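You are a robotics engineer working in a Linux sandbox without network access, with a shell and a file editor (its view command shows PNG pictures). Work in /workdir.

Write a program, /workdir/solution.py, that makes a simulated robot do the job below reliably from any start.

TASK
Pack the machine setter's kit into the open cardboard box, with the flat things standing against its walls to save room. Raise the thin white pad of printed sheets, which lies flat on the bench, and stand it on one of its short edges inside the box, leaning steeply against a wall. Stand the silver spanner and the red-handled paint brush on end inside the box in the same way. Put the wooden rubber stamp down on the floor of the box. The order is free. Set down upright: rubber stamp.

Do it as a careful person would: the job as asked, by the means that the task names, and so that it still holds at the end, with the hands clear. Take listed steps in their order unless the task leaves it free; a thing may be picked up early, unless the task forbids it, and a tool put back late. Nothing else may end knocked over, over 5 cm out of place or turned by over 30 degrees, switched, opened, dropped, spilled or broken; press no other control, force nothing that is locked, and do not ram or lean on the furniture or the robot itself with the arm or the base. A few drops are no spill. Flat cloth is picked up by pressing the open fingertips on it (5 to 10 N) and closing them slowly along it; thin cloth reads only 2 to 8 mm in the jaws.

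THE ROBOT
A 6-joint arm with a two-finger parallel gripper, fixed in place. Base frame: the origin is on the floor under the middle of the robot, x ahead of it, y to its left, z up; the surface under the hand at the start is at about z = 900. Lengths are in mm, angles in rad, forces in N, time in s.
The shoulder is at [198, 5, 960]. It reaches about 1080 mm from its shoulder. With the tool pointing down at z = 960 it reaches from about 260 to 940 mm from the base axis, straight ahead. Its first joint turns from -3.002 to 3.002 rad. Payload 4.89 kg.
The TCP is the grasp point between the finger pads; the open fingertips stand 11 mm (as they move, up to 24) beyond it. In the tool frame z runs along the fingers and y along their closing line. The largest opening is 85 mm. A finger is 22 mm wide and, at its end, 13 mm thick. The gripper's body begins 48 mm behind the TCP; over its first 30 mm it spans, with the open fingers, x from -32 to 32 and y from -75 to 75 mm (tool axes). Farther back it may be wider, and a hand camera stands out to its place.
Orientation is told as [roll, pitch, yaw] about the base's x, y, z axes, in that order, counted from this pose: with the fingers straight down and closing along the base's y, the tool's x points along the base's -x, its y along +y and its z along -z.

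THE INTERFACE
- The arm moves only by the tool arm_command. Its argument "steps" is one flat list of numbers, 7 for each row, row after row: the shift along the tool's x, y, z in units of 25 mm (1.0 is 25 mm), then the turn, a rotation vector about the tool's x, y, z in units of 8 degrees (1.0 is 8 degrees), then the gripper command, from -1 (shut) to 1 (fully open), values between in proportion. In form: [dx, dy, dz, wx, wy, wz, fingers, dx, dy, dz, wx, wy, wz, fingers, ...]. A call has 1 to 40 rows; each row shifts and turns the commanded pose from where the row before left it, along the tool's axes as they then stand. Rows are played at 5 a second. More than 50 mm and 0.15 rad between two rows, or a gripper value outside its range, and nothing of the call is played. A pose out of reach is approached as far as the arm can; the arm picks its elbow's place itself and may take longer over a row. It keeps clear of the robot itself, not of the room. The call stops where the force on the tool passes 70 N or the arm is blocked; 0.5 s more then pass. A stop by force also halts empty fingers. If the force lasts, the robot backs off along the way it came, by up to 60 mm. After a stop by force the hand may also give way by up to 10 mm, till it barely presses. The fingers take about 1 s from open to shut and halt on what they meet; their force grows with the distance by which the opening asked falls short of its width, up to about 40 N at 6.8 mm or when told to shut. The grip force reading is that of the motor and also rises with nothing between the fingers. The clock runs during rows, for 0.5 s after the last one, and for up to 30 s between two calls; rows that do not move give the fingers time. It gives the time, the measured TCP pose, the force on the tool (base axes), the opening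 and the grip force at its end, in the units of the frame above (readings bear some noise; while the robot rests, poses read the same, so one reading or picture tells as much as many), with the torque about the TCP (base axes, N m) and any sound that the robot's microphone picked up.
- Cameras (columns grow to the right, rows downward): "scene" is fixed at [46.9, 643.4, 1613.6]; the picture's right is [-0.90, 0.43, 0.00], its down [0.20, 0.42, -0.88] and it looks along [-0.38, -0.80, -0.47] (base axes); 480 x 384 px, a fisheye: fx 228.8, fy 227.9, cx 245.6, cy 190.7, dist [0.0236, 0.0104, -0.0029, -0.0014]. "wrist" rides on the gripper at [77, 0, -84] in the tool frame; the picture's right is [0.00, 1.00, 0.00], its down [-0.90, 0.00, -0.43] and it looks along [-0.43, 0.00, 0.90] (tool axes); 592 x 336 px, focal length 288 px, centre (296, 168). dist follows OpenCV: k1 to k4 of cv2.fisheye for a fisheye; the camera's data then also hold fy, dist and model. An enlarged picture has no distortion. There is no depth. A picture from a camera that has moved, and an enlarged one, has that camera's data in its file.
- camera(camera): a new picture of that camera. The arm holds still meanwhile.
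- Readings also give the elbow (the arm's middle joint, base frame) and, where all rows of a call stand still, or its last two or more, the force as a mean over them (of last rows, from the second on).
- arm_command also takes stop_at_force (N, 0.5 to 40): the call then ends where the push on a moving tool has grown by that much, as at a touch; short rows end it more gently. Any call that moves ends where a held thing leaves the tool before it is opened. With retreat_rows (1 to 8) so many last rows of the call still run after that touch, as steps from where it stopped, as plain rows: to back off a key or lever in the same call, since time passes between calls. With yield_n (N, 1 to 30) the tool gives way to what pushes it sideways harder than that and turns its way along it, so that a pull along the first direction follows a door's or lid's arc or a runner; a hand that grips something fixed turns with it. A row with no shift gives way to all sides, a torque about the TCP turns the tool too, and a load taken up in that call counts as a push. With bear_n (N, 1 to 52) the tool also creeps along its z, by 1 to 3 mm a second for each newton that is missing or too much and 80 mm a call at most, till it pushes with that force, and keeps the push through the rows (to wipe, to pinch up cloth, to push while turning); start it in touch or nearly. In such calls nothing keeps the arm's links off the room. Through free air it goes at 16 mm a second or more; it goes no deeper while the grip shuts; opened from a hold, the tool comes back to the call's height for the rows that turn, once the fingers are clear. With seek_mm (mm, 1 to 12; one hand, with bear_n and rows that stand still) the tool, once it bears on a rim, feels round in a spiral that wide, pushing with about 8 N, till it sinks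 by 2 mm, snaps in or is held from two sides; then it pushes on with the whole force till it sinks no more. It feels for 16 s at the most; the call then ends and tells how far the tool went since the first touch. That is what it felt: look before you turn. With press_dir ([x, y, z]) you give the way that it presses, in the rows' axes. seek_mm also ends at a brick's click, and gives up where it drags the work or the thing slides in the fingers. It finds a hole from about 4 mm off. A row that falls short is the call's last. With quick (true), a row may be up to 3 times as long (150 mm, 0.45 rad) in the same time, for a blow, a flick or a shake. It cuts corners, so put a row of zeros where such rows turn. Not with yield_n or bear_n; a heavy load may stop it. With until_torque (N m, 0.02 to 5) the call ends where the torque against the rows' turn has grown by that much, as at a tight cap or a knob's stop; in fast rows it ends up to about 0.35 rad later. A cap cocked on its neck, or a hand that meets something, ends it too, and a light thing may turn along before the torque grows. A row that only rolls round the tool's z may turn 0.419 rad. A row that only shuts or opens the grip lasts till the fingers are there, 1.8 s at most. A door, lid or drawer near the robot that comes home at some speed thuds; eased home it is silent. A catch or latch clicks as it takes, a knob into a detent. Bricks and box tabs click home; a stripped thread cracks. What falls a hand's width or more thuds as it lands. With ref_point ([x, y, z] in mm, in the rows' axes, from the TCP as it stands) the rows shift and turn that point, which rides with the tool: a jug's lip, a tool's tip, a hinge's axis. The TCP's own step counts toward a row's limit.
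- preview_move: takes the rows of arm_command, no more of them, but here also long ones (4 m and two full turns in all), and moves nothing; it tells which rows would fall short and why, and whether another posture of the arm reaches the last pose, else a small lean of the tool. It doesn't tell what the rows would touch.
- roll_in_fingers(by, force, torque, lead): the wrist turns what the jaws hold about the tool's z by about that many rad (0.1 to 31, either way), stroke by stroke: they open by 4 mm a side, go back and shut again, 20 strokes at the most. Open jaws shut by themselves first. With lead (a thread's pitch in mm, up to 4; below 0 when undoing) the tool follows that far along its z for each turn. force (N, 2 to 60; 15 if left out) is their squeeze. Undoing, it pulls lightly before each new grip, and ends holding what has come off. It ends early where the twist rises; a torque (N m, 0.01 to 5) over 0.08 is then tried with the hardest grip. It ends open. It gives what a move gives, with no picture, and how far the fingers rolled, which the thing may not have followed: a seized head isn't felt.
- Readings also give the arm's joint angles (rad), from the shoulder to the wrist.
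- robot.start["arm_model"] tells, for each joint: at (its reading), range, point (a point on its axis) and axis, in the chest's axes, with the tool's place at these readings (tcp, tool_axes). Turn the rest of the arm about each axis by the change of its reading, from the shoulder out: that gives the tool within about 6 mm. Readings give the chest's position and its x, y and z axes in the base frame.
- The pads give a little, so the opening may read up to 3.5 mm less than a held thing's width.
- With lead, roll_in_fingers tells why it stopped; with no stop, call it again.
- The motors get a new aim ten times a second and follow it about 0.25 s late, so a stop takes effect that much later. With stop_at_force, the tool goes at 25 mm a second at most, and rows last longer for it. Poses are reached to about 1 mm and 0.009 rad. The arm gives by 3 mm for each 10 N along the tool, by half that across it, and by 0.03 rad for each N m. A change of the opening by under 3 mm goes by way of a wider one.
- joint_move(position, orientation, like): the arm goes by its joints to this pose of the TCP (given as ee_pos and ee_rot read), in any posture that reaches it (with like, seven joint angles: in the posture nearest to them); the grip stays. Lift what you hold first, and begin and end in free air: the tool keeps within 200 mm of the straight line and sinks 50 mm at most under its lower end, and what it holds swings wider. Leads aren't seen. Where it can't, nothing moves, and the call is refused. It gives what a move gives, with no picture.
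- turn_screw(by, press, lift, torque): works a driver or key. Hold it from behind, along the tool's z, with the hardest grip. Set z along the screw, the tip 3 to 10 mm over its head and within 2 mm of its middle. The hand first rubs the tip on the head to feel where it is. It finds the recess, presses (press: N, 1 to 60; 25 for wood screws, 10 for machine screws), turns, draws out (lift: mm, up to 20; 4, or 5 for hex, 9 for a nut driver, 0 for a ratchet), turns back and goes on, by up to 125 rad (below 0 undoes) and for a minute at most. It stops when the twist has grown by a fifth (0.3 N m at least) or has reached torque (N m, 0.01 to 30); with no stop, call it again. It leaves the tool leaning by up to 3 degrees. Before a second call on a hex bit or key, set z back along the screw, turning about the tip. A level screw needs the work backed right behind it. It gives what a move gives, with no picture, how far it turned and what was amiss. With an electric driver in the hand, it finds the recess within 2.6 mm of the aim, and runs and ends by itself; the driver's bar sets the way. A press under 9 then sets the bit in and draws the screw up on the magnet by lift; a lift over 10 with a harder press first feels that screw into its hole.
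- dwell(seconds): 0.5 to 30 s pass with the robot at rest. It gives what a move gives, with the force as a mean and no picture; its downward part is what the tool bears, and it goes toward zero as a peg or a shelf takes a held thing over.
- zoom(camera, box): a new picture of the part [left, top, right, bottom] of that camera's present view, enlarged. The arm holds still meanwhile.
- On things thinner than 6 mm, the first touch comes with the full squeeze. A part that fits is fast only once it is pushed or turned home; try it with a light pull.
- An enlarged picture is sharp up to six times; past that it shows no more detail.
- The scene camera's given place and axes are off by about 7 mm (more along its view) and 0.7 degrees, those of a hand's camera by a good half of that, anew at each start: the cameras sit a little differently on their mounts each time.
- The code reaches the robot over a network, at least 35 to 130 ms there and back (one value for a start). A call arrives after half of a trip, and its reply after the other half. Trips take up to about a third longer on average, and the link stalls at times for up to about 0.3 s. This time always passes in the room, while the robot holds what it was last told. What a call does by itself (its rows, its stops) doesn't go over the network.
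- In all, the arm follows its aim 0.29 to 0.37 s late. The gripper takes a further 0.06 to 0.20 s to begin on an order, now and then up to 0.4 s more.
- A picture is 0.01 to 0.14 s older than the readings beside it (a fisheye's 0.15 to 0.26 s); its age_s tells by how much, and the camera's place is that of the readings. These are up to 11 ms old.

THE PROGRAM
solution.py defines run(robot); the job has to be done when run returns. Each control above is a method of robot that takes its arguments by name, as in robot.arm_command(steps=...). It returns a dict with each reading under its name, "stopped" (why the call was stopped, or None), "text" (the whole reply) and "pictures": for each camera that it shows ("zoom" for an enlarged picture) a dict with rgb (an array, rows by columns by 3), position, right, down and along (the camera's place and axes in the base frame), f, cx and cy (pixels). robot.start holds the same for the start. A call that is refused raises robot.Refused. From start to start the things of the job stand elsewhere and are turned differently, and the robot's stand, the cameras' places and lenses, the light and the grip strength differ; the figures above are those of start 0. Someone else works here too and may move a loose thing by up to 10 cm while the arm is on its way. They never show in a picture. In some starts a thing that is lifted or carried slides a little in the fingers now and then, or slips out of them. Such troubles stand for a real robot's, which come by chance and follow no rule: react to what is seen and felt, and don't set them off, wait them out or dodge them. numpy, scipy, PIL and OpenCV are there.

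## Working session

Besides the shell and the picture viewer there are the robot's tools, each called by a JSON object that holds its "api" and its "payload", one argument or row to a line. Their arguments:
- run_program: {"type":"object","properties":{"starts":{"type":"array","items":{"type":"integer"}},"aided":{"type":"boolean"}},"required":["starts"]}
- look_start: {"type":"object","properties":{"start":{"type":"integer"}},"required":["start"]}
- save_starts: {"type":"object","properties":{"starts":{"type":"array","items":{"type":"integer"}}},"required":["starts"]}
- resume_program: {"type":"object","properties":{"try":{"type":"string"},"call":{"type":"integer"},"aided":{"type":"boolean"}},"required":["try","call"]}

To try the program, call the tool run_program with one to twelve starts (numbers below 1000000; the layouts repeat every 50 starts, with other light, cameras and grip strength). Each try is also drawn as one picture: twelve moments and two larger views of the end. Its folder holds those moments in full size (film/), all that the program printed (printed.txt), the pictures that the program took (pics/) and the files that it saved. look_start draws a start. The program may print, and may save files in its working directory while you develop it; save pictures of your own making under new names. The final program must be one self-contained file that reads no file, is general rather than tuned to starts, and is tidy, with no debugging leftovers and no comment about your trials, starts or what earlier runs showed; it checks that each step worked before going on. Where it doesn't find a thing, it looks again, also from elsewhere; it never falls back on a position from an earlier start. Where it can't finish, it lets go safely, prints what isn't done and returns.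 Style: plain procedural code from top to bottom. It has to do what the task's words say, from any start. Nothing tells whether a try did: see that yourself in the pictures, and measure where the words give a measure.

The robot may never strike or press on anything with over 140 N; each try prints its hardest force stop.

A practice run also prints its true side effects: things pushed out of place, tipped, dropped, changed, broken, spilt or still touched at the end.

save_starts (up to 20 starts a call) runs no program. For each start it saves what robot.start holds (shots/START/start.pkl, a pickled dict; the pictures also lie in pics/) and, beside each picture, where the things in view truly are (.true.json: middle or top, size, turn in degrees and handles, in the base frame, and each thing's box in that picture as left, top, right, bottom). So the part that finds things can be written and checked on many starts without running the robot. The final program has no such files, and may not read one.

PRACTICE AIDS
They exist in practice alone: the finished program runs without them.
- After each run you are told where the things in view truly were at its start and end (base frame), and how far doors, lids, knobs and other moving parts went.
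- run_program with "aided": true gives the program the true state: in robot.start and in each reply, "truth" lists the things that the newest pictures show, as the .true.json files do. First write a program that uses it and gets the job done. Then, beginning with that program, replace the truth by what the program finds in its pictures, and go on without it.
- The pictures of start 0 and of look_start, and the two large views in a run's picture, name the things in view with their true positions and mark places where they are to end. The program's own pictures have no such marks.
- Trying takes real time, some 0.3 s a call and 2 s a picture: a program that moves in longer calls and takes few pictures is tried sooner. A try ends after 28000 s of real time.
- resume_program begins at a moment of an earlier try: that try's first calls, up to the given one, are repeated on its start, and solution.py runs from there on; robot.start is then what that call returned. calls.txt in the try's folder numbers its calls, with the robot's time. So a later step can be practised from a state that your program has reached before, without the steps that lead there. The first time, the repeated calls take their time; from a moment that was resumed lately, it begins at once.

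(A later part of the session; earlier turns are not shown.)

```bash
cd /workdir && cat src/a_head.py src/b_pics.py
```

```text
"""Pack the machine setter's kit into the open cardboard box.

The hand camera surveys the bench, calibrates itself and maps what stands about. The stamp is set on
the floor of the box. Spanner and brush are gripped at a slant, turned on end and leant on a wall.
The pad is too wide for the jaws, so it is slid over the bench's edge, pinched there and leant too.

Lengths are in mm and angles in rad. A pose is a 4 x 4 matrix in the base frame. A thing's frame has
its origin in its middle and x along its length; z points up while it rests as it does on the bench.
"""
from itertools import islice, product
from types import SimpleNamespace

import cv2
import numpy as np
from scipy import ndimage
from scipy.optimize import least_squares, minimize
from scipy.spatial import cKDTree
from scipy.spatial.transform import Rotation

EX, EY, EZ = np.eye(3)
DEG = np.pi / 180

# The robot.
TOOL_DOWN = np.diag([-1.0, 1.0, -1.0])
ARM_BASE = np.array([60.0, 0.0, 960.0])
UPPER_ARM, FOREARM, SIDE_STEP, WRIST_LINK, HAND_LENGTH = 425.0, 392.0, 134.0, 100.0, 242.0
JOINT_LOW = np.array([-2.6, -0.6, 0.3, -1.05, 0.35, -3.02])
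JOINT_HIGH = np.array([2.6, 1.85, 2.76, 4.65, 2.79, 3.02])
CAMERA_MOUNT = np.array([[0, -0.9027, -0.4303, 77], [1, 0, 0, 0], [0, -0.4303, 0.9027, -85], [0, 0, 0, 1]])
MAST_HEAD = np.array([-63.0, -198.0, 1530.0])
SHUT, OPEN = 0.0, 85.0

# The bench, the box and the kit.
BENCH_Z, FLOOR_Z, RIM_Z = 900.0, 906.0, 1100.0
BOX_HALF = np.array([130.5, 100.5])
RIM_HALF = BOX_HALF + 7
BOX_SKIRT = 28.0
BACK_DEPTH = 440.0
SIZE = {"stamp": (62, 32, 78), "spanner": (174, 30, 9), "brush": (220, 51, 17), "pad": (148, 105, 6)}
KNOB_Z, KNOB_RADIUS = 22.0, 17.0

# How things are held: the end that will stand on the floor, the place of the grip, and a cost.
HOLDS = {"spanner": ((1, -48, 0), (-1, 30, 10)), "brush": ((1, -72, 0), (-1, 35, 10))}
SLANT = {"spanner": 47, "brush": 42}
BALANCE = {"spanner": (0, -25, 25), "brush": (28, -70)}
ORDER = ("stamp", "brush", "spanner", "pad")
HOVER = 70.0
LEAN = 14 * DEG
PRESS_GAP, PINCH_GAP, PINCH = 72.0, 44.0, 28 * DEG
PAD_GAP, PAD_FOOT, PAD_TILT = 15.0, 44.0, 20 * DEG

# Pictures are laid out on a plane in cells of this size, and each cell is rated for these traits.
CELL = 1.5
TRAITS = ("seen", "red", "warm", "dark", "vivid", "spine", "ink", "shade", "busy")

FACE_Z = {"spanner": 4, "brush": 13, "pad": 6}
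SURE = {"box": 0.4, "stamp": 0.66, "spanner": 0.56, "brush": 0.55, "pad": 0.55, "held": 0.3, "packed": 0.3}

job = SimpleNamespace()


class Setback(Exception):
    """A step did not work; the thing in hand has to be looked for and tackled afresh."""


# ---------------------------------------------------------------- geometry

def unit(v):
    return v / np.linalg.norm(v, axis=-1, keepdims=True)


def heading(angle):
    return np.array([np.cos(angle), np.sin(angle), 0.0])


def wrap(angle):
    return (angle + np.pi) % (2 * np.pi) - np.pi


def turn(axis, angle):
    """Rotation matrices about a unit axis, for one angle or many."""
    k = np.cross(np.eye(3), axis)
    angle = np.asarray(angle, float)[..., None, None]
    return np.eye(3) + np.sin(angle) * k + (1 - np.cos(angle)) * (k @ k)


def pose(place, axes=np.eye(3)):
    place = np.asarray(place, float)
    T = np.zeros(np.broadcast_shapes(place.shape[:-1], axes.shape[:-2]) + (4, 4))
    T[..., :3, :3], T[..., :3, 3], T[..., 3, 3] = axes, place, 1
    return T


def flat_pose(x, y, z, yaw):
    return pose([x, y, z], turn(EZ, yaw))


def yaw_of(T):
    return np.arctan2(T[1, 0], T[0, 0])


def shifted(T, by):
    return pose(by) @ T


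def placed(T, points):
    """Points given in the frame T, told in the base frame."""
    return np.asarray(points, float) @ np.swapaxes(T[..., :3, :3], -1, -2) + T[..., None, :3, 3]


def within(T, points):
    """Points given in the base frame, told in the frame T."""
    return (np.asarray(points, float) - T[:3, 3]) @ T[:3, :3]


def tool_axes(z, y):
    z = unit(z)
    y = unit(y - z * (y @ z))
    return np.column_stack([np.cross(y, z), y, z])


def tool_at(point, local, axes):
    """The pose with these axes that puts its point `local` on `point`."""
    return pose(point - axes @ np.asarray(local, float), axes)


def line(stations, step=15.0, swing=0.08):
    """Poses along straight legs through the stations, the first one included."""
    poses = [stations[0][None]]
    for a, b in zip(stations, stations[1:]):
        shift = b[:3, 3] - a[:3, 3]
        spin = Rotation.from_matrix(a[:3, :3].T @ b[:3, :3]).as_rotvec()
        count = int(max(np.linalg.norm(shift) / step, np.linalg.norm(spin) / swing)) + 1
        t = np.linspace(0, 1, count + 1)[1:, None]
        poses.append(pose(a[:3, 3] + t * shift, a[:3, :3] @ Rotation.from_rotvec(t * spin).as_matrix()))
    return np.concatenate(poses)


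# ---------------------------------------------------------------- the arm and its room

def arm_frames(Q):
    """For rows of joint angles: the tool's poses, and the arm's corner points from shoulder to wrist."""
    base = turn(EZ, Q[:, 0])
    upper = base @ turn(EY, Q[:, 1])
    fore = base @ turn(EY, Q[:, 1] + Q[:, 2])
    wrist = base @ turn(EY, Q[:, 1] + Q[:, 2] - Q[:, 3])
    side = base[..., 1]
    shoulder = ARM_BASE + SIDE_STEP * side
    elbow = ARM_BASE + UPPER_ARM * upper[..., 2]
    cuff = elbow + FOREARM * fore[..., 2]
    centre = cuff + SIDE_STEP * side + WRIST_LINK * wrist[..., 0]
    axes = wrist @ turn(EX, np.pi / 2 - Q[:, 4]) @ TOOL_DOWN @ turn(EZ, Q[:, 5])
    corners = [shoulder, elbow + SIDE_STEP * side, elbow, cuff, cuff + SIDE_STEP * side, centre]
    return pose(centre + HAND_LENGTH * axes[..., 2], axes), np.stack(corners, 1)


def joints_for(poses):
    """Joint angles for rows of tool poses, elbow up; None if one of them is out of reach."""
    centre = poses[:, :3, 3] - HAND_LENGTH * poses[:, :3, 2] - ARM_BASE
    radius = np.hypot(centre[:, 0], centre[:, 1])
    if radius.min() < SIDE_STEP + 90:
        return None
    q1 = np.arctan2(centre[:, 1], centre[:, 0]) - np.arcsin(SIDE_STEP / radius)
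    axes = turn(EZ, -q1) @ poses[:, :3, :3]
    q5 = np.arccos(np.clip(axes[:, 1, 2], -1, 1))
    pitch = np.arctan2(-axes[:, 0, 2], -axes[:, 2, 2])
    out = np.sqrt(radius ** 2 - SIDE_STEP ** 2) - WRIST_LINK * np.cos(pitch)
    up = centre[:, 2] + WRIST_LINK * np.sin(pitch)
    bend = (out ** 2 + up ** 2 - UPPER_ARM ** 2 - FOREARM ** 2) / (2 * UPPER_ARM * FOREARM)
    if np.abs(bend).max() > 1:
        return None
    q3 = np.arccos(bend)
    q2 = np.arctan2(out, up) - np.arctan2(FOREARM * np.sin(q3), UPPER_ARM + FOREARM * bend)
    roll = TOOL_DOWN @ turn(EX, q5 - np.pi / 2) @ turn(EY, -pitch) @ axes
    q6 = np.unwrap(np.arctan2(roll[:, 1, 0], roll[:, 0, 0]))
    Q = np.column_stack([q1, q2, q3, q2 + q3 - pitch, q5, q6])
    return Q if np.all((Q > JOINT_LOW) & (Q < JOINT_HIGH)) else None


def tip_z(gap):
    """How far the fingertips stand beyond the TCP at this opening."""
    return np.sqrt(57.5 ** 2 - (gap / 2 - 5.5) ** 2) - 33.3


def finger_balls(gap):
    return np.array([(x, side * (gap / 2 + 6.5), tip_z(gap) - back, 7)
                     for x, side, back in product((-4.5, 4.5), (-1, 1), (7, 19, 32))])


def hand_balls(gap):
    """Balls (x, y, z, radius) in the tool frame that fill the hand behind its fingers."""
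    balls = [(0, 0, -110, 42), (0, 0, -140, 42), (0, 0, -180, 44), (0, 0, -220, 48), (0, 0, -255, 50),
             (82, 0, -97, 22), (55, 0, -115, 12)]
    for side in (-1, 1):
        balls += [(0, side * 63, z, 13) for z in (-44, -58, -72, -86)]
        balls += [(0, side * (gap / 2 + 20), tip_z(gap) - 50, 12), (0, side * 20, -80, 32),
                  (0, side * (gap / 2 + 5), tip_z(gap) - 54, 19)]
    return np.array(balls, float)


def half_width(name, x):
    """Half the width of a flat thing at x along its length."""
    if name == "pad":
        return SIZE["pad"][1] / 2 + 0 * x
    if name == "spanner":
        return np.interp(x, [-87, -84, -80, -76.5, -72, -66, 40, 59, 65, 73, 80, 87],
                         [0, 7, 10, 10.5, 9.5, 6.3, 6.3, 8, 12.5, 14.5, 13, 7])
    return np.interp(x, [-110, -105, -96, -82, -62, -38, -27, -8, 14, 52, 110],
                     [0, 8, 12.5, 14.8, 12.8, 9.5, 11, 19, 24.5, 24.5, 25.5])


def thing_balls(name):
    """Balls (x, y, z, radius) in a thing's own frame that fill it."""
    length, _, height = SIZE[name]
    if name == "stamp":
        base = [(x, y, -29, 10) for x in (-23, -8, 8, 23) for y in (-8, 8)]
        return np.array(base + [(0, 0, -8, 10), (0, 0, 6, 11), (0, 0, KNOB_Z, KNOB_RADIUS)], float)
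    radius = height / 2
    balls = []
    for x in np.linspace(radius - length / 2, length / 2 - radius, 13):
        half = max(half_width(name, x) - radius, 0)
        balls += [(x, y, 0, radius) for y in np.linspace(-half, half, int(half / 8) + 2)]
    return np.array(balls)


def moved_balls(T, balls):
    return np.column_stack([placed(T, balls[:, :3]), balls[:, 3]])


def outside(*overshoots):
    """Signed distance from a block, given how far a point lies beyond each of its faces."""
    overshoots = np.array(np.broadcast_arrays(*overshoots))
    return np.linalg.norm(np.maximum(overshoots, 0), axis=0) + np.minimum(overshoots.max(0), 0)


def from_bench(points):
    """Distance from the bench and from the handles on its front."""
    depth, z = within(job.bench, points)[..., 0], points[..., 2]
    return np.minimum(outside(-depth, z - BENCH_Z), outside(-depth - 30, z - BENCH_Z + 45))


def from_mast(points):
    """Distance from the mast behind the arm and from the housing on top of it."""
    offset = points - MAST_HEAD
    return np.minimum(np.linalg.norm(offset[..., :2], axis=-1) - 20, np.linalg.norm(offset, axis=-1) - 118)


def from_box(points):
    """Distance from the box's walls with their turned-down flaps."""
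    beyond = np.abs(within(job.box, points)[..., :2]) - BOX_HALF
    skirt = np.interp(points[..., 2:], [RIM_Z - 100, RIM_Z], [BOX_SKIRT, 8])
    return outside(-np.max(beyond, -1), outside(*np.moveaxis(beyond - skirt, -1, 0)), points[..., 2] - RIM_Z)


def from_others(points, but):
    """Distance from the mapped clutter, the unmapped back of the bench and the kit but one thing."""
    depth, along = np.moveaxis(within(job.bench, points)[..., :2], -1, 0)
    distance = BACK_DEPTH - depth
    for name, T in job.things.items():
        there = within(job.bench, T[:3, 3])
        nook = np.minimum(there[0] + 130 - depth, 220 - np.abs(along - there[1]))
        distance = np.maximum(distance, np.minimum(nook, 1250 - points[..., 2]))
    distance = np.minimum(distance, job.clutter.query(points, distance_upper_bound=110)[0])
    for name, T in job.things.items():
        if name != but:
            balls = moved_balls(T, thing_balls(name))
            gaps, nearest = cKDTree(balls[:, :3]).query(points)
            distance = np.minimum(distance, gaps - balls[nearest, 3])
    return distance


def link_balls(corners):
    """The middles and radii of balls that fill the arm's links, for rows of its corner points."""
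    shares = np.linspace(0, 1, 7)[:, None]
    links = [corners[:, i, None] * (1 - shares) + corners[:, i + 1, None] * shares for i in range(5)]
    return np.concatenate(links, 1), np.repeat([54, 60, 44, 48, 45], len(shares))


def room_at(Q, gap, name=None, grip=None, touching=False):
    """Least free space about the arm for each row of joint angles.

    name is the thing being worked on and grip its pose in the tool, if it moves with the hand.
    With touching, the fingers and that thing are meant to come close to the bench and the box.
    """
    poses, corners = arm_frames(Q)
    links, link_radii = link_balls(corners)
    tips = finger_balls(gap)
    if grip is not None:
        tips = np.vstack([tips, moved_balls(grip, thing_balls(name))])
    balls = np.vstack([tips, hand_balls(gap)])
    points = np.concatenate([placed(poses, balls[:, :3]), links], 1)
    fixed = np.minimum(from_bench(points), from_box(points))
    if touching:
        fixed[:, :len(tips)] = np.inf
    room = np.min([fixed, from_mast(points), from_others(points, name)], 0) - np.concatenate([balls[:, 3], link_radii])
    front = np.nonzero(balls[:, 2] > -150)[0]
    from_links = np.linalg.norm(points[:, front, None] - links[:, None, :21], axis=-1).min(-1)
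    return np.minimum(room.min(1), (from_links - balls[front, 3] - 55).min(1))


def room_along(stations, gap, name=None, grip=None, touching=False):
    """Least free space on straight legs through the stations; minus infinity if out of reach."""
    Q = joints_for(line(stations))
    return -np.inf if Q is None else room_at(Q, gap, name, grip, touching).min()


def best_plan(plans, least=3.0, enough=22.0):
    """Of (cost, legs, plan) the plan with the best balance of cost and room, or None.

    legs holds the arguments of room_along for each stretch that has to be free.
    """
    best, best_worth = None, -np.inf
    for cost, legs, plan in sorted(plans, key=lambda entry: entry[0]):
        if enough - cost <= best_worth:
            break
        room = enough
        for leg in legs:
            room = min(room, room_along(*leg))
            if room < least or room - cost <= best_worth:
                break
        else:
            best, best_worth = plan, room - cost
    return best


# ---------------------------------------------------------------- moving

def note(reply):
    axes = Rotation.from_euler("xyz", reply["ee_rot"]).as_matrix() @ TOOL_DOWN
    job.tool = pose(reply["ee_pos"], axes)
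    job.joints = np.delete(np.array(reply["joint angles"], float), 2)
    job.width = reply["grip_width"]
    job.reply = reply


def play(poses, gaps=None, **options):
    """Send one row for each pose; returns why the arm stopped early, or None."""
    gaps = [job.gap] * len(poses) if gaps is None else gaps
    for first in range(0, len(poses), 40):
        steps = []
        for T, job.gap in zip(poses[first:first + 40], gaps[first:first + 40]):
            change = np.linalg.inv(job.aim) @ T
            spin = Rotation.from_matrix(change[:3, :3]).as_rotvec()
            steps += [*(change[:3, 3] / 25), *(spin / (8 * DEG)), np.clip(2 * job.gap / OPEN - 1, -1, 1)]
            job.aim = T
        reply = job.robot.arm_command(steps=[float(value) for value in steps], **options)
        note(reply)
        stopped = reply["stopped"] or ("out of reach" if "out of reach" in reply["text"] else None)
        if stopped or "bear_n" in options or np.linalg.norm(job.aim[:3, 3] - job.tool[:3, 3]) > 12:
            job.aim = job.tool
        if stopped:
            return stopped
    return None


def check_hold():
    if job.held and job.width < 0.4 * job.held_width:
        raise Setback(f"the {job.held} slipped out of the fingers")


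def play_through(poses, **options):
    stopped = play(poses, **options)
    check_hold()
    if stopped:
        raise Setback(f"the arm was stopped: {stopped}")


def go(*stations, step=25.0, **options):
    """Move straight through the stations, by `step` mm a row."""
< truncated lines 370-396 >
...t = np.linalg.norm(np.diff(probe[:, :3, 3], axis=0), axis=1).max()
        spin = Rotation.from_matrix(np.swapaxes(probe[:-1, :3, :3], 1, 2) @ probe[1:, :3, :3]).magnitude().max()
        path.append(np.linspace(a, b, int(8 * max(shift / 32, spin / 0.12)) + 2)[1:])
    return np.concatenate(path)


def clear_path(path):
    """Whether the arm keeps its distance from everything along a path; it may be closer at the ends."""
    load = (job.width, job.held, job.grip if job.held else None)
    way = np.cumsum(np.linalg.norm(np.diff(path, axis=0, prepend=path[:1]), axis=1))
    first, last = room_at(path[[0, -1]], *load) - 2
    margin = np.minimum(np.minimum(first + 40 * way, last + 40 * (way[-1] - way)), 22)
    return all(np.all(room_at(path[::every], *load) >= margin[::every]) for every in (5, 1))


def low_routes(start, end):
    """Routes that carry a thing low along the front of the bench, and raise and turn it late."""
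    ends = arm_frames(np.array([start, end]))[0]
    middles = (ends @ job.grip)[:, :3, 3]
    first, last = within(job.bench, middles)[:, 1]
    for share, depth, higher in product((0, 0.25, 0.45, 0.6, 0.75), (110, 170, 230), (0, 60)):
        place = placed(job.bench, [[depth, first + share * (last - first), 0]])[0]
        corners = []
        for T, middle, rise_by in zip(ends, middles, (higher, -higher)):
            swing = np.diff([np.arctan2(*(point - ARM_BASE)[1::-1]) for point in (middle, place)])[0]
            corners.append(joints_for(flat_pose(*place[:2], middle[2] + rise_by, swing) @ shifted(T, -middle)[None]))
        if all(corner is not None for corner in corners):
            yield [start, corners[0][0], corners[1][0], end]


def route_costs(routes):
    """How long routes are; with a thing in the hand, stretches count the more the worse a fall there would be."""
    shares = np.linspace(0, 1, 8)[:, None]
    Q = np.concatenate([routes[:, i, None] * (1 - shares) + routes[:, i + 1, None] * shares for i in range(3)], 1)
    lengths = np.linalg.norm(np.diff(Q, axis=1) * [2, 1.5, 1, 1, 1, 1], axis=2)
    if not job.held:
        return lengths.sum(1)
    middles = (arm_frames(Q[:, 1:].reshape(-1, 6))[0] @ job.grip)[:, :3, 3]
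    depth, _, height = within(job.bench, middles).T
    off_bench = np.interp(depth - height / 6, [-150, 0, 60], [12, 4, 0]) + np.interp(depth + height / 6, [260, 380], [0, 3])
    over_box = np.interp((np.abs(within(job.box, middles)[:, :2]) - BOX_HALF).max(1), [0, 110], [2, 0])
    return (lengths * ((0.3 + height / 300) * (1 + over_box) + off_bench).reshape(lengths.shape)).sum(1)


def route_to(goal):
    """A free path in joint space to a tool pose, direct or by way of other postures; None if there is none."""
    start, end = job.joints, joints_for(goal[None])[0]
    routes = [np.linspace(start, end, 4)] + (list(low_routes(start, end)) if job.held else [])
    for spread in np.linspace(0.05, 0.7, 500):
        shares = np.sort(job.dice.uniform(0, 1, (2, 1)), 0) + job.dice.normal(0, spread / 2, (2, 6))
        bulge = job.dice.normal(0, spread, (job.dice.integers(1, 3), 6)) * [0.3, 0.6, 0.6, 0.8, 0.5, 0.3]
        corners = start + np.clip(shares, 0, 1) * (end - start) + bulge
        routes.append([start, *np.clip(corners, JOINT_LOW, JOINT_HIGH), end])
    routes = np.array(routes)
    for route in routes[np.argsort(route_costs(routes))]:
        path = joint_path(route)
        if clear_path(path):
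            return path
    return None


def path_poses(path, goal):
    return np.concatenate([line([job.aim, *arm_frames(path[1:])[0]], 45, 0.14)[1:], [goal]])


def travel(goal):
    """Go to a tool pose through free air, rising first if there is no way from here."""
    if joints_for(goal[None]) is None:
        raise Setback("a place is out of the arm's reach")
    for _ in range(5):
        path = route_to(goal)
        if path is not None:
            return play_through(path_poses(path, goal))
        higher = shifted(job.aim, 60 * EZ)
        if joints_for(higher[None]) is None or creep(higher, force=8):
            break
    raise Setback("there is no free way for the arm")


# ---------------------------------------------------------------- pictures

def view_of(picture):
    """A picture of the hand camera with its pose as given and as calibrated."""
    given = pose(picture["position"], np.column_stack([picture["right"], picture["down"], picture["along"]]))
    lens = np.array([[picture["f"], 0, picture["cx"] - 0.5], [0, picture["f"], picture["cy"] - 0.5], [0, 0, 1]])
    view = SimpleNamespace(rgb=np.asarray(picture["rgb"], np.uint8), lens=lens, given=given, tool=job.tool,
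                           pose=given @ job.camera_fix)
    view.free = hand_free(view, job.width)
    return view


def snap():
    return view_of(job.robot.camera(camera="wrist")["pictures"]["wrist"])


def pixels(view, points):
    seen = within(view.pose, points) @ view.lens.T
    return seen[..., :2] / np.maximum(seen[..., 2:], 1e-3)


def rays(view, spots, camera=None):
    spots = np.concatenate([spots, np.ones_like(spots[..., :1])], -1)
    return unit(spots @ np.linalg.inv(view.lens).T @ (view.pose if camera is None else camera)[:3, :3].T)


def at_height(view, spots, z):
    way = rays(view, np.asarray(spots, float))
    return view.pose[:3, 3] + way * ((z - view.pose[2, 3]) / way[..., 2])[..., None]


def plane_map(view, plane):
    """The homography from (x, y) in the frame `plane` to pixels."""
    return view.lens @ (np.linalg.inv(view.pose) @ plane)[:3, [0, 1, 3]]


def sample(image, spots):
    """Values of an image at spots (x, y) given as rows or as a grid; zero outside it."""
    grid = np.asarray(spots, np.float32)
    values = cv2.remap(image, grid.reshape(-1, grid.shape[-2], 2), None, cv2.INTER_LINEAR)
    return values.reshape(grid.shape[:-1] + image.shape[2:])


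def blot(mask, view, points, value):
    """Fill the outline that a convex body has in the view."""
    points = points[within(view.pose, points)[:, 2] > 10]
    if len(points) > 2:
        hull = cv2.convexHull(pixels(view, points).astype(np.float32))
        cv2.fillConvexPoly(mask, np.round(hull * 8).astype(np.int32), value, cv2.LINE_8, 3)


def block(xs, ys, zs):
    return np.array(list(product(xs, ys, zs)), float)


def hand_free(view, gap):
    """Mask of the pixels that the hand does not hide."""
    free = np.ones(view.rgb.shape[:2], np.uint8)
    half, tip = gap / 2, tip_z(gap)
    slack = 2.0 if job.calibrated else 7.0
    parts = [((-11, 11), (half, half + 13), (tip - 42, tip)), ((-19, 19), (half - 2, half + 32), (tip - 66, tip - 41)),
             ((-11, 11), (52, 76), (-60, -32))]
    for side, (xs, ys, zs) in product((-1, 1), parts):
        corners = block(*(np.add(span, (-slack, slack)) for span in (xs, ys, zs))) * [1, side, 1]
        blot(free, view, placed(view.tool, corners), 0)
    return free


def blur(image, sigma):
    return cv2.GaussianBlur(image, (0, 0), sigma)


def log_colour(view):
    return np.log(view.rgb.astype(np.float32) + 20) - job.cast


def camera_pose(place, target, top, drop=0.0):
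    """The tool pose for a camera at `place` with its picture's top toward `top`, and the target
    seen `drop` rad above the picture's middle."""
    along = unit(target - place)
    right = unit(np.cross(along, top))
    axes = np.column_stack([right, np.cross(along, right), along]) @ turn(EX, -drop)
    return pose(place, axes) @ np.linalg.inv(CAMERA_MOUNT)


# ---------------------------------------------------------------- the survey

def sweep_to(spot, tilt):
    """Swing the camera high over a spot, looking `tilt` rad outward, and take a picture; None if it can't."""
    out = unit((spot - ARM_BASE) * [1, 1, 0])
    for z in np.arange(1430, 1300, -10):
        place = np.array([spot[0], spot[1], z])
        goal = camera_pose(place, place + out * np.tan(tilt) - EZ, turn(EZ, 12 * DEG) @ out)
        Q = joints_for(goal[None])
        if Q is not None:
            path = joint_path([job.joints, Q[0]])
            links, radii = link_balls(arm_frames(path)[1])
            room = (from_mast(links) - radii).min(1)
            if room.min() >= min(room[0], 6):
                play(path_poses(path, goal))
                return snap()
    return None


def edge_points(view):
    """Where the pale bench top meets the blue floor, on the plane of the top."""
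    colour = blur(view.rgb.astype(np.float32), 0.8)
    blue = (colour[..., 2] - colour[..., 0]) / (colour[..., 2] + colour[..., 0] + 10)
    floor = cv2.morphologyEx((blue > 0.27).astype(np.uint8), cv2.MORPH_OPEN, np.ones((5, 5)))
    shade = colour[..., 0]
    bright, dark = cv2.dilate(shade, np.ones((7, 7))), cv2.erode(shade, np.ones((7, 7)))
    pale = cv2.morphologyEx(((np.abs(blue) < 0.15) & (shade > 80)).astype(np.uint8), cv2.MORPH_OPEN, np.ones((7, 7)))
    near = (cv2.dilate(floor, np.ones((7, 7))) & cv2.dilate(pale, np.ones((7, 7))) & view.free) > 0
    level = np.where(near, shade - (bright + dark) / 2, np.nan)
    spots = []
    for step, a, b in (((1, 0), level[:, :-1], level[:, 1:]), ((0, 1), level[:-1], level[1:])):
        v, u = np.nonzero(a * b < 0)
        spots.append(np.column_stack([u, v]) + np.outer(a[v, u] / (a[v, u] - b[v, u]), step))
    return at_height(view, np.vstack(spots), BENCH_Z)


def find_bench(views):
    """Set the bench's frame: origin on its front edge, x into the bench, y along the edge."""
    points = np.vstack([edge_points(view) for view in views])[:, :2]
    most, bins = 0, np.arange(200, 650, 3)
    for angle in np.arange(-65, 65, 0.5) * DEG:
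        counts = np.convolve(np.histogram(points @ heading(angle)[:2], bins)[0], [1, 2, 1], "same")
        if counts.max() > most:
            most, edge = counts.max(), (angle, bins[counts.argmax()] + 1.5)
    if most < 150:
        return False
    for width in (6, 3, 2):
        on_edge = points[np.abs(points @ heading(edge[0])[:2] - edge[1]) < width]
        edge = least_squares(lambda e: on_edge @ heading(e[0])[:2] - e[1], edge, loss="soft_l1").x
    job.bench = pose(heading(edge[0]) * edge[1] + BENCH_Z * EZ, turn(EZ, edge[0]))
    job.bench_ends = np.percentile(on_edge @ job.bench[:2, 1], [0.5, 99.5])
    return True


def ray_miss(a, b, spots_a, spots_b, fix):
    """For matched spots of two views: by how many pixels their rays miss, and at what height."""
    camera_a, camera_b = a.given @ fix, b.given @ fix
    way_a, way_b = rays(a, spots_a, camera_a), rays(b, spots_b, camera_b)
    base, normal = camera_b[:3, 3] - camera_a[:3, 3], np.cross(way_a, way_b)
    sine = np.linalg.norm(normal, axis=1)
    far_a, far_b = ((np.cross(base, way) * normal).sum(1) / sine ** 2 for way in (way_b, way_a))
    return normal @ base / sine / np.hypot(far_a, far_b) * a.lens[0, 0], camera_a[2, 3] + far_a * way_a[:, 2]


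def calibrate(views):
    """Find how the camera really sits on the hand, from features that several views share."""
    sift = cv2.SIFT_create(1200, contrastThreshold=0.02, enable_precise_upscale=True)
    marks = [sift.detectAndCompute(cv2.cvtColor(view.rgb, cv2.COLOR_RGB2GRAY), view.free) for view in views]
    pairs = []
    for i, j in zip(*np.triu_indices(len(views), 1)):
        base = np.linalg.norm(views[i].given[:3, 3] - views[j].given[:3, 3])
        if not 60 < base < 600 or min(len(marks[i][0]), len(marks[j][0])) < 10:
            continue
        found = [m for m, n in cv2.BFMatcher().knnMatch(marks[i][1], marks[j][1], k=2) if m.distance < 0.8 * n.distance]
        if len(found) >= 5:
            spots_a = np.array([marks[i][0][m.queryIdx].pt for m in found])
            spots_b = np.array([marks[j][0][m.trainIdx].pt for m in found])
            miss, z = ray_miss(views[i], views[j], spots_a, spots_b, np.eye(4))
            sound = (np.abs(miss) < 8) & (z > 700) & (z < 1200)
            pairs.append((views[i], views[j], spots_a[sound], spots_b[sound]))

    def fix_of(x):
        return pose(x[:3], Rotation.from_rotvec(x[3:] * 0.002).as_matrix())

    def misses(x):
        return np.concatenate([ray_miss(*pair, fix_of(x))[0] for pair in pairs] + [0.08 * x])

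    x = np.zeros(6)
    for scale in (2.0, 0.7, 0.3):
        x = least_squares(misses, x, loss="cauchy", f_scale=scale).x
    job.camera_fix, job.calibrated = fix_of(x), True
    for view in views:
        view.pose = view.given @ job.camera_fix


def balance_white(views):
    """Find the camera's colour cast from the grey of the bench."""
    colours = np.vstack([np.log(view.rgb[::4, ::4].reshape(-1, 3) + 20.0) for view in views])
    tints = colours - colours.mean(1, keepdims=True)
    pale = (np.abs(tints).max(1) < 0.12) & (colours.min(1) > np.log(140)) & (colours.max(1) < np.log(255))
    job.cast = np.median(tints[pale], 0).astype(np.float32)


def surface_points(views, masks):
    """Points on the edges of whatever stands on the bench, by sweeping a plane through the views."""
    heights = np.arange(BENCH_Z - 16, BENCH_Z + 180, 8)
    details = []
    for view, mask in zip(views, masks):
        grey = log_colour(view).mean(2)
        detail = blur(grey, 0.9) - blur(grey, 2.5)
        details.append(detail / np.sqrt(cv2.blur(detail ** 2, (7, 7)) + 1e-5) * mask)
    clouds = []
    for view, detail in zip(views, details):
        others = np.argsort([np.linalg.norm(other.pose[:3, 3] - view.pose[:3, 3]) for other in views])[1:5]
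        v, u = np.nonzero(detail ** 2 > 0.7)
        v, u = v[(u + v) % 2 == 0], u[(u + v) % 2 == 0]
        scores = np.zeros((len(heights), len(others), len(u)), np.float32)
        for (k, z), (n, other) in product(enumerate(heights), enumerate(others)):
            warp = plane_map(views[other], pose(z * EZ)) @ np.linalg.inv(plane_map(view, pose(z * EZ)))
            seen = cv2.warpPerspective(details[other], warp, detail.shape[::-1], flags=cv2.WARP_INVERSE_MAP | 1)
            unlike = cv2.subtract(seen, detail)
            scores[k, n] = 1 - cv2.blur(cv2.multiply(unlike, unlike), (7, 7))[v, u]
        scores = np.sort(scores, 1)[:, -2:].mean(1)
        level, best = scores.argmax(0), scores.max(0)
        rival = np.where(np.abs(np.arange(len(heights))[:, None] - level) > 2, scores, -1).max(0)
        sure = (best > 0.62) & (best - rival > 0.2) & (level > 0)
        clouds.append(at_height(view, np.column_stack([u, v])[sure], heights[level[sure]]))
    points = np.vstack(clouds)
    votes = sum((cKDTree(cloud).query(points, distance_upper_bound=7)[0] < 7).astype(int) for cloud in clouds)
    return points[votes >= 2]


def survey_views(shift=0.0):
    """Pictures from a zigzag above the bench, from its left end to its right."""
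    views = []
    for count, along in enumerate(np.arange(680, -640, -90) + shift):
        spot = placed(job.bench, [[240 if count % 2 else 130, along, 0]])[0] - ARM_BASE
        spot *= min(1, (790 if count % 2 else 700) / np.hypot(*spot[:2]))
        views.append(sweep_to(spot + ARM_BASE, (4 if count % 2 else -7) * DEG))
    return [view for view in views if view]
```

```bash
cd /workdir && sed -n 365,400p src/a_head.py; echo ------; sed -n 205,230p src/b_pics.py; echo ------; cat src/c_find.py src/c_grip.py
```

```text
        raise Setback(f"the arm was stopped: {stopped}")


def go(*stations, step=25.0, **options):
    """Move straight through the stations, by `step` mm a row."""
    play_through(line([job.aim, *stations], step, min(0.12, step / 200))[1:], **options)


def set_gap(gap, pace=17.0):
    """Open or shut the fingers by `pace` mm a row."""
    gaps = np.linspace(job.width, gap, int(abs(gap - job.width) / pace) + 2)[1:].tolist() + [gap] * 3
    play([job.aim] * len(gaps), gaps)


def creep(*stations, force=4.0, step=5.0):
    """Move slowly through the stations till something is touched; tells whether that happened."""
    stopped = play(line([job.aim, *stations], step)[1:], stop_at_force=force)
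    check_hold()
    return stopped is not None


def feel_down(limit, force=2.5):
    """Sink very slowly by up to `limit` mm; tells whether something was touched."""
    return creep(shifted(job.aim, -limit * EZ), force=force, step=1.0)


def joint_path(corners):
    """Joint angles along straight legs in joint space, close enough together to be rows."""
    path = [corners[0][None]]
    for a, b in zip(corners, corners[1:]):
        probe = arm_frames(np.linspace(a, b, 9))[0]
        shift = np.linalg.norm(np.diff(probe[:, :3, 3], axis=0), axis=1).max()
        spin = Rotation.from_matrix(np.swapaxes(probe[:-1, :3, :3], 1, 2) @ probe[1:, :3, :3]).magnitude().max()
        path.append(np.linspace(a, b, int(8 * max(shift / 32, spin / 0.12)) + 2)[1:])
    return np.concatenate(path)

------
        for (k, z), (n, other) in product(enumerate(heights), enumerate(others)):
            warp = plane_map(views[other], pose(z * EZ)) @ np.linalg.inv(plane_map(view, pose(z * EZ)))
            seen = cv2.warpPerspective(details[other], warp, detail.shape[::-1], flags=cv2.WARP_INVERSE_MAP | 1)
            unlike = cv2.subtract(seen, detail)
            scores[k, n] = 1 - cv2.blur(cv2.multiply(unlike, unlike), (7, 7))[v, u]
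        scores = np.sort(scores, 1)[:, -2:].mean(1)
        level, best = scores.argmax(0), scores.max(0)
        rival = np.where(np.abs(np.arange(len(heights))[:, None] - level) > 2, scores, -1).max(0)
        sure = (best > 0.62) & (best - rival > 0.2) & (level > 0)
        clouds.append(at_height(view, np.column_stack([u, v])[sure], heights[level[sure]]))
    points = np.vstack(clouds)
    votes = sum((cKDTree(cloud).query(points, distance_upper_bound=7)[0] < 7).astype(int) for cloud in clouds)
    return points[votes >= 2]


def survey_views(shift=0.0):
    """Pictures from a zigzag above the bench, from its left end to its right."""
    views = []
    for count, along in enumerate(np.arange(680, -640, -90) + shift):
        spot = placed(job.bench, [[240 if count % 2 else 130, along, 0]])[0] - ARM_BASE
        spot *= min(1, (790 if count % 2 else 700) / np.hypot(*spot[:2]))
        views.append(sweep_to(spot + ARM_BASE, (4 if count % 2 else -7) * DEG))
    return [view for view in views if view]
------


# ---------------------------------------------------------------- finding things

def ramp(value, low, high):
    return np.clip((value - low) / (high - low), 0, 1)


def warmth(colour):
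    """How much each pixel has the hue of wood or cardboard."""
    red, green, blue = np.moveaxis(colour, -1, 0)
    return ramp(red - blue, 0.17, 0.31) * ramp(red - blue, 0.85, 0.72) * ramp(red - green, 0.48, 0.38)


def traits_of(colour, level):
    """Maps of the TRAITS, and two of edge direction, for a picture laid out in cells."""
    red, green, blue = np.moveaxis(colour, -1, 0)
    grey = colour.mean(2)
    dx, dy = (cv2.Sobel(grey, cv2.CV_32F, *order, scale=1 / 8) for order in ((1, 0), (0, 1)))
    power = blur(dx * dx + dy * dy, 1.0)
    tint = blur(blue - (red + green) / 2, 0.8)
    return np.array([
        np.ones_like(grey),
        ramp(red - green, 0.45, 0.75),
        warmth(colour),
        ramp(level - grey, 0.7, 1.1),
        ramp(np.abs(red - blue), 0.25, 0.45),
        ramp(cv2.morphologyEx(tint, cv2.MORPH_TOPHAT, np.ones((9, 9))), 0.03, 0.2),
        ramp(blur(cv2.morphologyEx(grey, cv2.MORPH_BLACKHAT, np.ones((7, 7))), 1.5), 0.015, 0.08),
        ramp(cv2.morphologyEx(blur(grey, 1.0), cv2.MORPH_BLACKHAT, np.ones((21, 21))), 0.05, 0.5),
        power / (power + 0.025 ** 2),
        blur(dx * dx - dy * dy, 1.0) / (power + 0.025 ** 2),
        blur(2 * dx * dy, 1.0) / (power + 0.025 ** 2)])


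def trait_maps(views, plane, half, masks):
    """The traits on a patch of a plane, blended over the views; the last 12 are edges by direction."""
    x, y = np.meshgrid(*(np.arange(-reach, reach + CELL, CELL, np.float32) for reach in half))
    points = placed(plane, np.dstack([x, y, 0 * x]))
    sums = np.zeros((len(TRAITS) + 2,) + x.shape, np.float32)
    for view, mask in zip(views, masks):
        spots = pixels(view, points).astype(np.float32)
        seen = cv2.erode(sample(mask, spots), np.ones((5, 5))) > 0
        if seen.any():
            rows, columns = np.nonzero(seen)
            part = np.s_[max(rows.min() - 8, 0):rows.max() + 8, max(columns.min() - 8, 0):columns.max() + 8]
            far = np.linalg.norm(points[part] - view.pose[:3, 3], axis=-1)
            colour = blur(log_colour(view), max(0.5, 0.4 * CELL * view.lens[0, 0] / far[seen[part]].min()))
            laid_out = cv2.remap(colour, spots[part], None, cv2.INTER_LINEAR, borderMode=cv2.BORDER_REPLICATE)
            traits = traits_of(laid_out, np.percentile(colour[view.free > 0].mean(1), 80))
            sums[:, part[0], part[1]] += traits * (seen[part] * (1000 / far) ** 4).astype(np.float32)
    maps = sums / np.maximum(sums[0], 1e-6)
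    edges = [maps[-2] * np.cos(angle) + maps[-1] * np.sin(angle) for angle in np.arange(12) * np.pi / 6]
    return np.concatenate([maps[:-2], edges]).astype(np.float32)


def outline(name, grown=0.0, count=48):
    """Points (x, y, direction of the normal) round a thing as seen from above."""
    if name in ("spanner", "brush"):
        x = np.linspace(-0.5, 0.5, 60) * SIZE[name][0]
        side = np.column_stack([x, half_width(name, x)])
        corners = np.vstack([side * [1, -1], side[::-1]])
    else:
        half = RIM_HALF if name == "box" else np.array(SIZE[name][:2]) / 2
        corners = np.array([(-1, -1), (1, -1), (1, 1), (-1, 1)]) * half
    corners = np.vstack([corners, corners[0]])
    legs = np.diff(corners, axis=0)
    way = np.concatenate([[0], np.cumsum(np.linalg.norm(legs, axis=1))])
    stops = (np.arange(count) + 0.5) * way[-1] / count
    leg = unit(legs[np.searchsorted(way, stops) - 1])
    normal = np.column_stack([leg[:, 1], -leg[:, 0]])
    points = np.column_stack([np.interp(stops, way, values) for values in corners.T]) + grown * normal
    return np.column_stack([points, np.arctan2(normal[:, 1], normal[:, 0])])


def probe_rows(cues):
    """One row for each spot of each cue (trait, weight, spots, ...); the spots share their cue's weight."""
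    return np.array([(*spot, (*TRAITS, "edge").index(trait), weight / len(spots), *more)
                     for trait, weight, spots, *more in cues for spot in spots])


def looks_of(name):
    """What a thing looks like from above: rows of x, y, direction, trait and weight."""
    def patch(xs, ys):
        return block(xs, ys, [0])

    rim = outline(name)
    if name == "box":
        cues = [("warm", 0.7, outline(name, -3)), ("warm", -0.7, outline(name, 3)), ("warm", 0.3, outline(name, -15)),
                ("warm", -0.3, outline(name, 15))]
    elif name == "spanner":
        body = patch(range(-60, 61, 10), [0])
        ends = patch([-106, -99, 101, 108], [-5, 0, 5])
        cues = [("edge", 0.5, rim), ("shade", 0.2, body), ("shade", 0.2, patch([-78, -75], [-1.5, 1.5])),
                ("busy", 0.1, patch([64, 72, 80], [-11, 11])), ("busy", -0.5, outline(name, 13)), ("shade", -0.4, ends),
                ("vivid", -0.5, body), ("dark", -0.2, body)]
    elif name == "brush":
        cues = [("edge", 0.3, rim), ("red", 0.4, outline(name, -6)[rim[:, 0] < 9]), ("red", -0.3, outline(name, 6)),
                ("dark", 0.3, patch([59, 82, 104], [-19, 0, 19])), ("dark", -0.3, outline(name, 6)),
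                ("red", -0.1, patch([21, 46], [-15, 0, 15])), ("dark", -0.1, patch([21, 46], [-15, 0, 15]))]
    else:
        text = np.vstack([patch([-58, -46, 14, 26], range(-40, 21, 12)), patch(range(-60, 61, 12), [36])])
        blank = np.vstack([patch([-12, -2, 62], range(-40, 21, 12)), patch([48], [-40, -28, 8, 20])])
        cues = [("edge", 0.45, rim), ("spine", 0.2, patch(range(-66, 67, 12), [51])), ("ink", 0.35, text),
                ("ink", -0.35, blank), ("vivid", -0.5, text), ("dark", -0.5, text)]
    return probe_rows(cues)


def probes_at(looks, yaw):
    """Cell offsets and map numbers of a thing's probes when it is turned by yaw."""
    direction = np.round((looks[:, 2] + yaw) * 12 / np.pi) % 12
    layers = looks[:, 3] + np.where(looks[:, 3] == len(TRAITS), direction, 0)
    return looks[:, :2] @ turn(EZ, yaw)[:2, :2].T / CELL, layers.astype(int)


def match(looks, views, masks, plane, half, bonus=0.0):
    """The best (likeness, pose) of a thing that has these looks in the plane, its middle within `half` of the origin.

    A pose close to the plane's own frame is preferred by the bonus.
    """
    border = int(np.linalg.norm(looks[:, :2], axis=1).max() / (2 * CELL)) + 2
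    half = (np.ceil(np.array(half) / (2 * CELL)) + border) * 2 * CELL
    maps = trait_maps(views, plane, half, masks)
    coarse = np.array([cv2.pyrDown(layer) for layer in maps])
    height, width = np.array(coarse.shape[1:]) - 2 * border
    best, best_yaw = np.full((height, width), -1, np.float32), np.zeros((height, width))
    for yaw in np.arange(0, 360, 4) * DEG:
        offsets, layers = probes_at(looks, yaw)
        score = np.zeros_like(best)
        for (u, v), layer, weight in zip(np.round(offsets / 2).astype(int) + border, layers, looks[:, 4]):
            cv2.scaleAdd(coarse[layer, v:v + height, u:u + width], weight, score, score)
        best_yaw[score > best] = yaw
        best = np.maximum(best, score)
    seeds = [np.zeros(3)]
    for _ in range(3):
        v, u = np.unravel_index(best.argmax(), best.shape)
        seeds += [np.array([*((np.array([u, v]) + border) * 2 * CELL - half), 60 * (best_yaw[v, u] - flip)])
                  for flip in (0, np.pi)]
        cv2.circle(best, (int(u), int(v)), 8, -1, -1)

    def probe(x, layers):
        spots = probes_at(looks, x[2] / 60)[0] + (x[:2] + half) / CELL
        return ndimage.map_coordinates(maps, [layers, spots[:, 1], spots[:, 0]], order=1)

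    found = []
    for seed in seeds:
        layers = probes_at(looks, seed[2] / 60)[1]
        fit = climb(lambda x: probe(x, layers) @ looks[:, 4], seed, 2.0)
        likeness = probe(fit, layers) @ looks[:, 4] / max(probe(fit, 0 * layers) @ np.maximum(looks[:, 4], 0), 0.6)
        close = np.hypot(*fit[:2]) < 12 and abs(wrap(fit[2] / 60)) < 0.15
        found.append((likeness + bonus * close, likeness, plane @ flat_pose(*fit[:2], 0, fit[2] / 60)))
    return max(found, key=lambda entry: entry[0])[1:]


def climb(worth, start, step):
    """The nearest summit of a function."""
    simplex = start + np.vstack([0 * start, step * np.eye(len(start))])
    options = dict(initial_simplex=simplex, xatol=0.05, fatol=1e-4)
    return minimize(lambda x: -worth(x), start, method="Nelder-Mead", options=options).x


STAMP_RESTS = [pose(39 * EZ), pose(16.5 * EZ, turn(EX, 89 * DEG)), pose(24 * EZ, turn(EY, 103 * DEG))]


def stamp_shape(view, T):
    """Mask of the pixels that the stamp would fill."""
    ring = np.array([heading(angle) for angle in np.arange(8) * np.pi / 4])
    knob = [ring * KNOB_RADIUS * np.cos(lift) + (KNOB_Z + KNOB_RADIUS * np.sin(lift)) * EZ
            for lift in np.array([-0.6, 0, 0.6, 1.2])]
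    shape = np.zeros(view.free.shape, np.uint8)
    for part in (block((-31, 31), (-16, 16), (-36, -17)), np.vstack([7 * ring - 17 * EZ, 10 * ring + 10 * EZ]), np.vstack(knob)):
        blot(shape, view, placed(T, part), 1)
    return shape


def stamp_likeness(cuts, T):
    """How much more wood the views show within the stamp's outline than just round it."""
    sums = np.zeros(4)
    for cut in cuts:
        shape = stamp_shape(cut, T)
        ring = cv2.dilate(shape, np.ones((7, 7))) - shape
        sums += [np.vdot(area, values) for area in (shape, ring) for values in (cut.wood, cut.free)]
    return sums[0] / max(sums[1], 350 * len(cuts)) - sums[2] / max(sums[3], 1)


def cut_out(view, wood, mask, point):
    """The surroundings of a point in a view, at a fixed scale."""
    scale = np.linalg.norm(point - view.pose[:3, 3]) / view.lens[0, 0] / CELL
    warp = np.diag([scale, scale, 1])
    warp[:2, 2] = 55 - scale * pixels(view, point)
    wood, free = (cv2.warpAffine(np.float32(image), warp[:2], (110, 110)) for image in (wood * mask, mask))
    return SimpleNamespace(pose=view.pose, lens=warp @ view.lens, wood=wood, free=free)


def match_stamp(views, masks, woods, ground, allowed, rests):
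    """The likeliest (likeness, pose) of the stamp on the level `ground`, at a place that is allowed."""
    seeds = []
    for view, mask, wood in zip(views, masks, woods):
        blobs = cv2.morphologyEx(np.uint8(wood > 0.5) * mask, cv2.MORPH_OPEN, np.ones((3, 3)))
        _, _, stats, middles = cv2.connectedComponentsWithStats(blobs)
        for area, point in zip(stats[1:, 4], at_height(view, middles[1:], ground + 30)):
            area *= (within(view.pose, point)[2] / view.lens[0, 0]) ** 2
            if 900 < area < 7000 and allowed(point) and all(np.linalg.norm(point - seed) > 15 for seed in seeds):
                seeds.append(point)
    found = [(0.0, None)]
    for seed in seeds:
        order = np.argsort([np.linalg.norm(view.pose[:3, 3] - seed) for view in views])
        cuts = [cut_out(views[k], woods[k], masks[k], seed) for k in order]
        cuts = [cut for cut in cuts if cut.free[40:70, 40:70].mean() > 0.4][:4]
        trials = [(stamp_likeness(cuts, flat_pose(*seed[:2], ground, yaw) @ rest), yaw, rest)
                  for rest in rests for yaw in np.arange(12) * np.pi / 6]
        for likeness, yaw, rest in sorted(trials, key=lambda trial: -trial[0])[:4]:
            if likeness > 0.25:
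                def stand(x):
                    return flat_pose(x[0], x[1], ground, x[2] / 25) @ rest
                T = stand(climb(lambda x: stamp_likeness(cuts, stand(x)), np.array([*seed[:2], 25 * yaw]), 5.0))
                found.append((stamp_likeness(cuts, T), T))
    return max(found, key=lambda entry: entry[0])


def beside_box(view):
    """Mask of the pixels that neither the hand nor the box hides."""
    across = np.linspace(-1, 1, 9)
    walls = block(*np.outer(RIM_HALF + 3, across), np.linspace(0, RIM_Z - BENCH_Z, 6))
    flaps = block(*np.outer(BOX_HALF + BOX_SKIRT, across), [95])
    mask = view.free.copy()
    blot(mask, view, placed(job.box, np.vstack([walls, flaps])), 0)
    return mask


def beside_held(view):
    """Mask of the pixels that neither the hand nor what it holds hides."""
    mask = view.free.copy()
    if job.held:
        corners = block(*np.outer(np.array(SIZE[job.held]) / 2 + 6, (-1, 1)))
        blot(mask, view, placed(view.tool @ job.grip, corners), 0)
    return mask


def close_looks(name):
    """What a thing looks like from near: rows of x, y, direction, trait, weight and z."""
    def circle(x, radius, span=np.pi):
        angles = np.pi + np.linspace(-span, span, 14)
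        return np.column_stack([x + radius * np.cos(angles), radius * np.sin(angles), angles])

    rim = outline(name, -0.5 * (name == "brush"), 120)
    if name == "spanner":
        cues = [("edge", 0.45, rim[np.abs(rim[:, 0] + 5) < 55], 0.5), ("edge", 0.3, rim[rim[:, 0] > 50], 0.5),
                ("edge", 0.15, circle(-76.5, 10.5, 1.7), 3), ("edge", 0.2, circle(-76.5, 6.5), 1)]
    elif name == "brush":
        handle = (rim[:, 0] > -100) & (rim[:, 0] < 12)
        across = np.arange(-18, 19, 4)
        cues = [("edge", 0.35, rim[rim[:, 0] > -100], 1.5), ("edge", 0.15, circle(-96.5, 13, 1.3), 10),
                ("edge", 0.1, block([14], across, [0]), 8.5),
                ("red", 0.25, outline(name, -2.5, 120)[handle], 1.5), ("red", -0.25, outline(name, 1.5, 120)[handle], 1.5),
                ("red", 0.1, block([11.5], across, [0]), 8.5), ("red", -0.1, block([16.5], across, [0]), 8.5)]
    elif name == "pad":
        cues = [("edge", 1.0, rim, 3)]
    else:
        cues = [("edge", 0.6, rim[np.abs(rim[:, 0]) > 14], -19), ("edge", 0.4, circle(0, KNOB_RADIUS), KNOB_Z)]
    return probe_rows(cues)


def fit_close(name, views, poses_for, grids, costs):
    """The likeliest (likeness, numbers) for a thing, among the poses that rows of numbers stand for.

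    poses_for(view, numbers) gives the poses in the base frame. grids holds the values to try for each
    number, and costs how much less likely a unit of it is.
    """
    looks = close_looks(name)
    points = looks[:, [0, 1, 5]]
    ahead = points + np.column_stack([-np.sin(looks[:, 2]), np.cos(looks[:, 2]), 0 * looks[:, 2]])
    maps = []
    for view in views:
        traits = traits_of(blur(log_colour(view), 1.0), 0)
        maps.append(np.dstack(traits[[0, 1, -2, -1]]) * view.free[..., None])

    def likeness(numbers):
        total = 0
        for view, layers in zip(views, maps):
            poses = poses_for(view, numbers)
            spots = pixels(view, placed(poses, points))
            u, v = np.moveaxis(unit(pixels(view, placed(poses, ahead)) - spots), -1, 0)
            seen, red, straight, diagonal = np.moveaxis(sample(layers, spots), -1, 0)
            edge = straight * (v * v - u * u) - diagonal * 2 * u * v + 0.35 * (1 - seen)
            total = total + np.where(looks[:, 3] == len(TRAITS), edge, red) @ looks[:, 4]
        return total / len(views) - np.abs(numbers) @ costs

    steps = np.array([grid[1] - grid[0] for grid in grids])
    trials = np.array(list(product(*grids)))
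    scores = np.concatenate([likeness(part) for part in np.array_split(trials, len(trials) // 1000 + 1)])
    fits = [climb(lambda x: likeness(x[None] * steps)[0], trial / steps, 0.7) * steps for trial in trials[np.argsort(-scores)[:6]]]
    return max(((likeness(fit[None])[0], fit) for fit in fits), key=lambda entry: entry[0])


def grip_seen(views, doubt):
    """How the spanner or the brush now sits in the fingers, in which it can pivot and slide: (likeness, grip)."""
    pivot = pose(within(job.grip, [0, 0, tip_z(job.width) - 4]) * EX)
    centred = pose(job.grip[:3, 3] * [1, 0, 1], tool_axes(job.grip[:3, 2] * [1, 0, 1], job.grip[:3, 1] * EY))

    def grips(numbers):
        pitch, yaw, along, aside = numbers.T
        swing = pose(np.zeros(3), turn(EY, pitch * DEG) @ turn(EZ, yaw * DEG))
        return centred @ pivot @ swing @ pose(np.outer(along, EX) + np.outer(aside, EY)) @ np.linalg.inv(pivot)

    grids = [np.arange(-24, 37, 3), np.arange(-4, 5, 2), np.arange(-27, 28, 3), np.arange(-1, 2)]
    costs = doubt * np.array([0.002, 0.003, 0.001, 0.01])
    likeness, numbers = fit_close(job.held, views, lambda view, numbers: view.tool @ grips(numbers), grids, costs)
    job.dbg = numbers
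    return likeness, grips(numbers[None])[0]


def seen_in_box(name, views):
    """How a packed thing stands, near where it was left: (likeness, pose)."""
    rest = job.things[name]
    foot = rest[:3, 3] - SIZE[name][0] / 2 * rest[2, 0] * rest[:3, 0]

    def poses(numbers):
        x, y, yaw, lean = numbers.T
        swing = turn(EZ, yaw * DEG) @ turn(rest[:3, 1], lean * DEG)
        return pose(foot + np.outer(x, EX) + np.outer(y, EY), swing) @ shifted(rest, -foot)

    grids = [np.arange(-15, 16, 2.5), np.arange(-15, 16, 2.5), np.arange(-6, 7, 6), np.arange(-6, 7, 2)]
    likeness, numbers = fit_close(name, views, lambda view, numbers: poses(numbers), grids, [0.002, 0.002, 0.003, 0.003])
    job.dbg = numbers
    return likeness, poses(numbers[None])[0]
```

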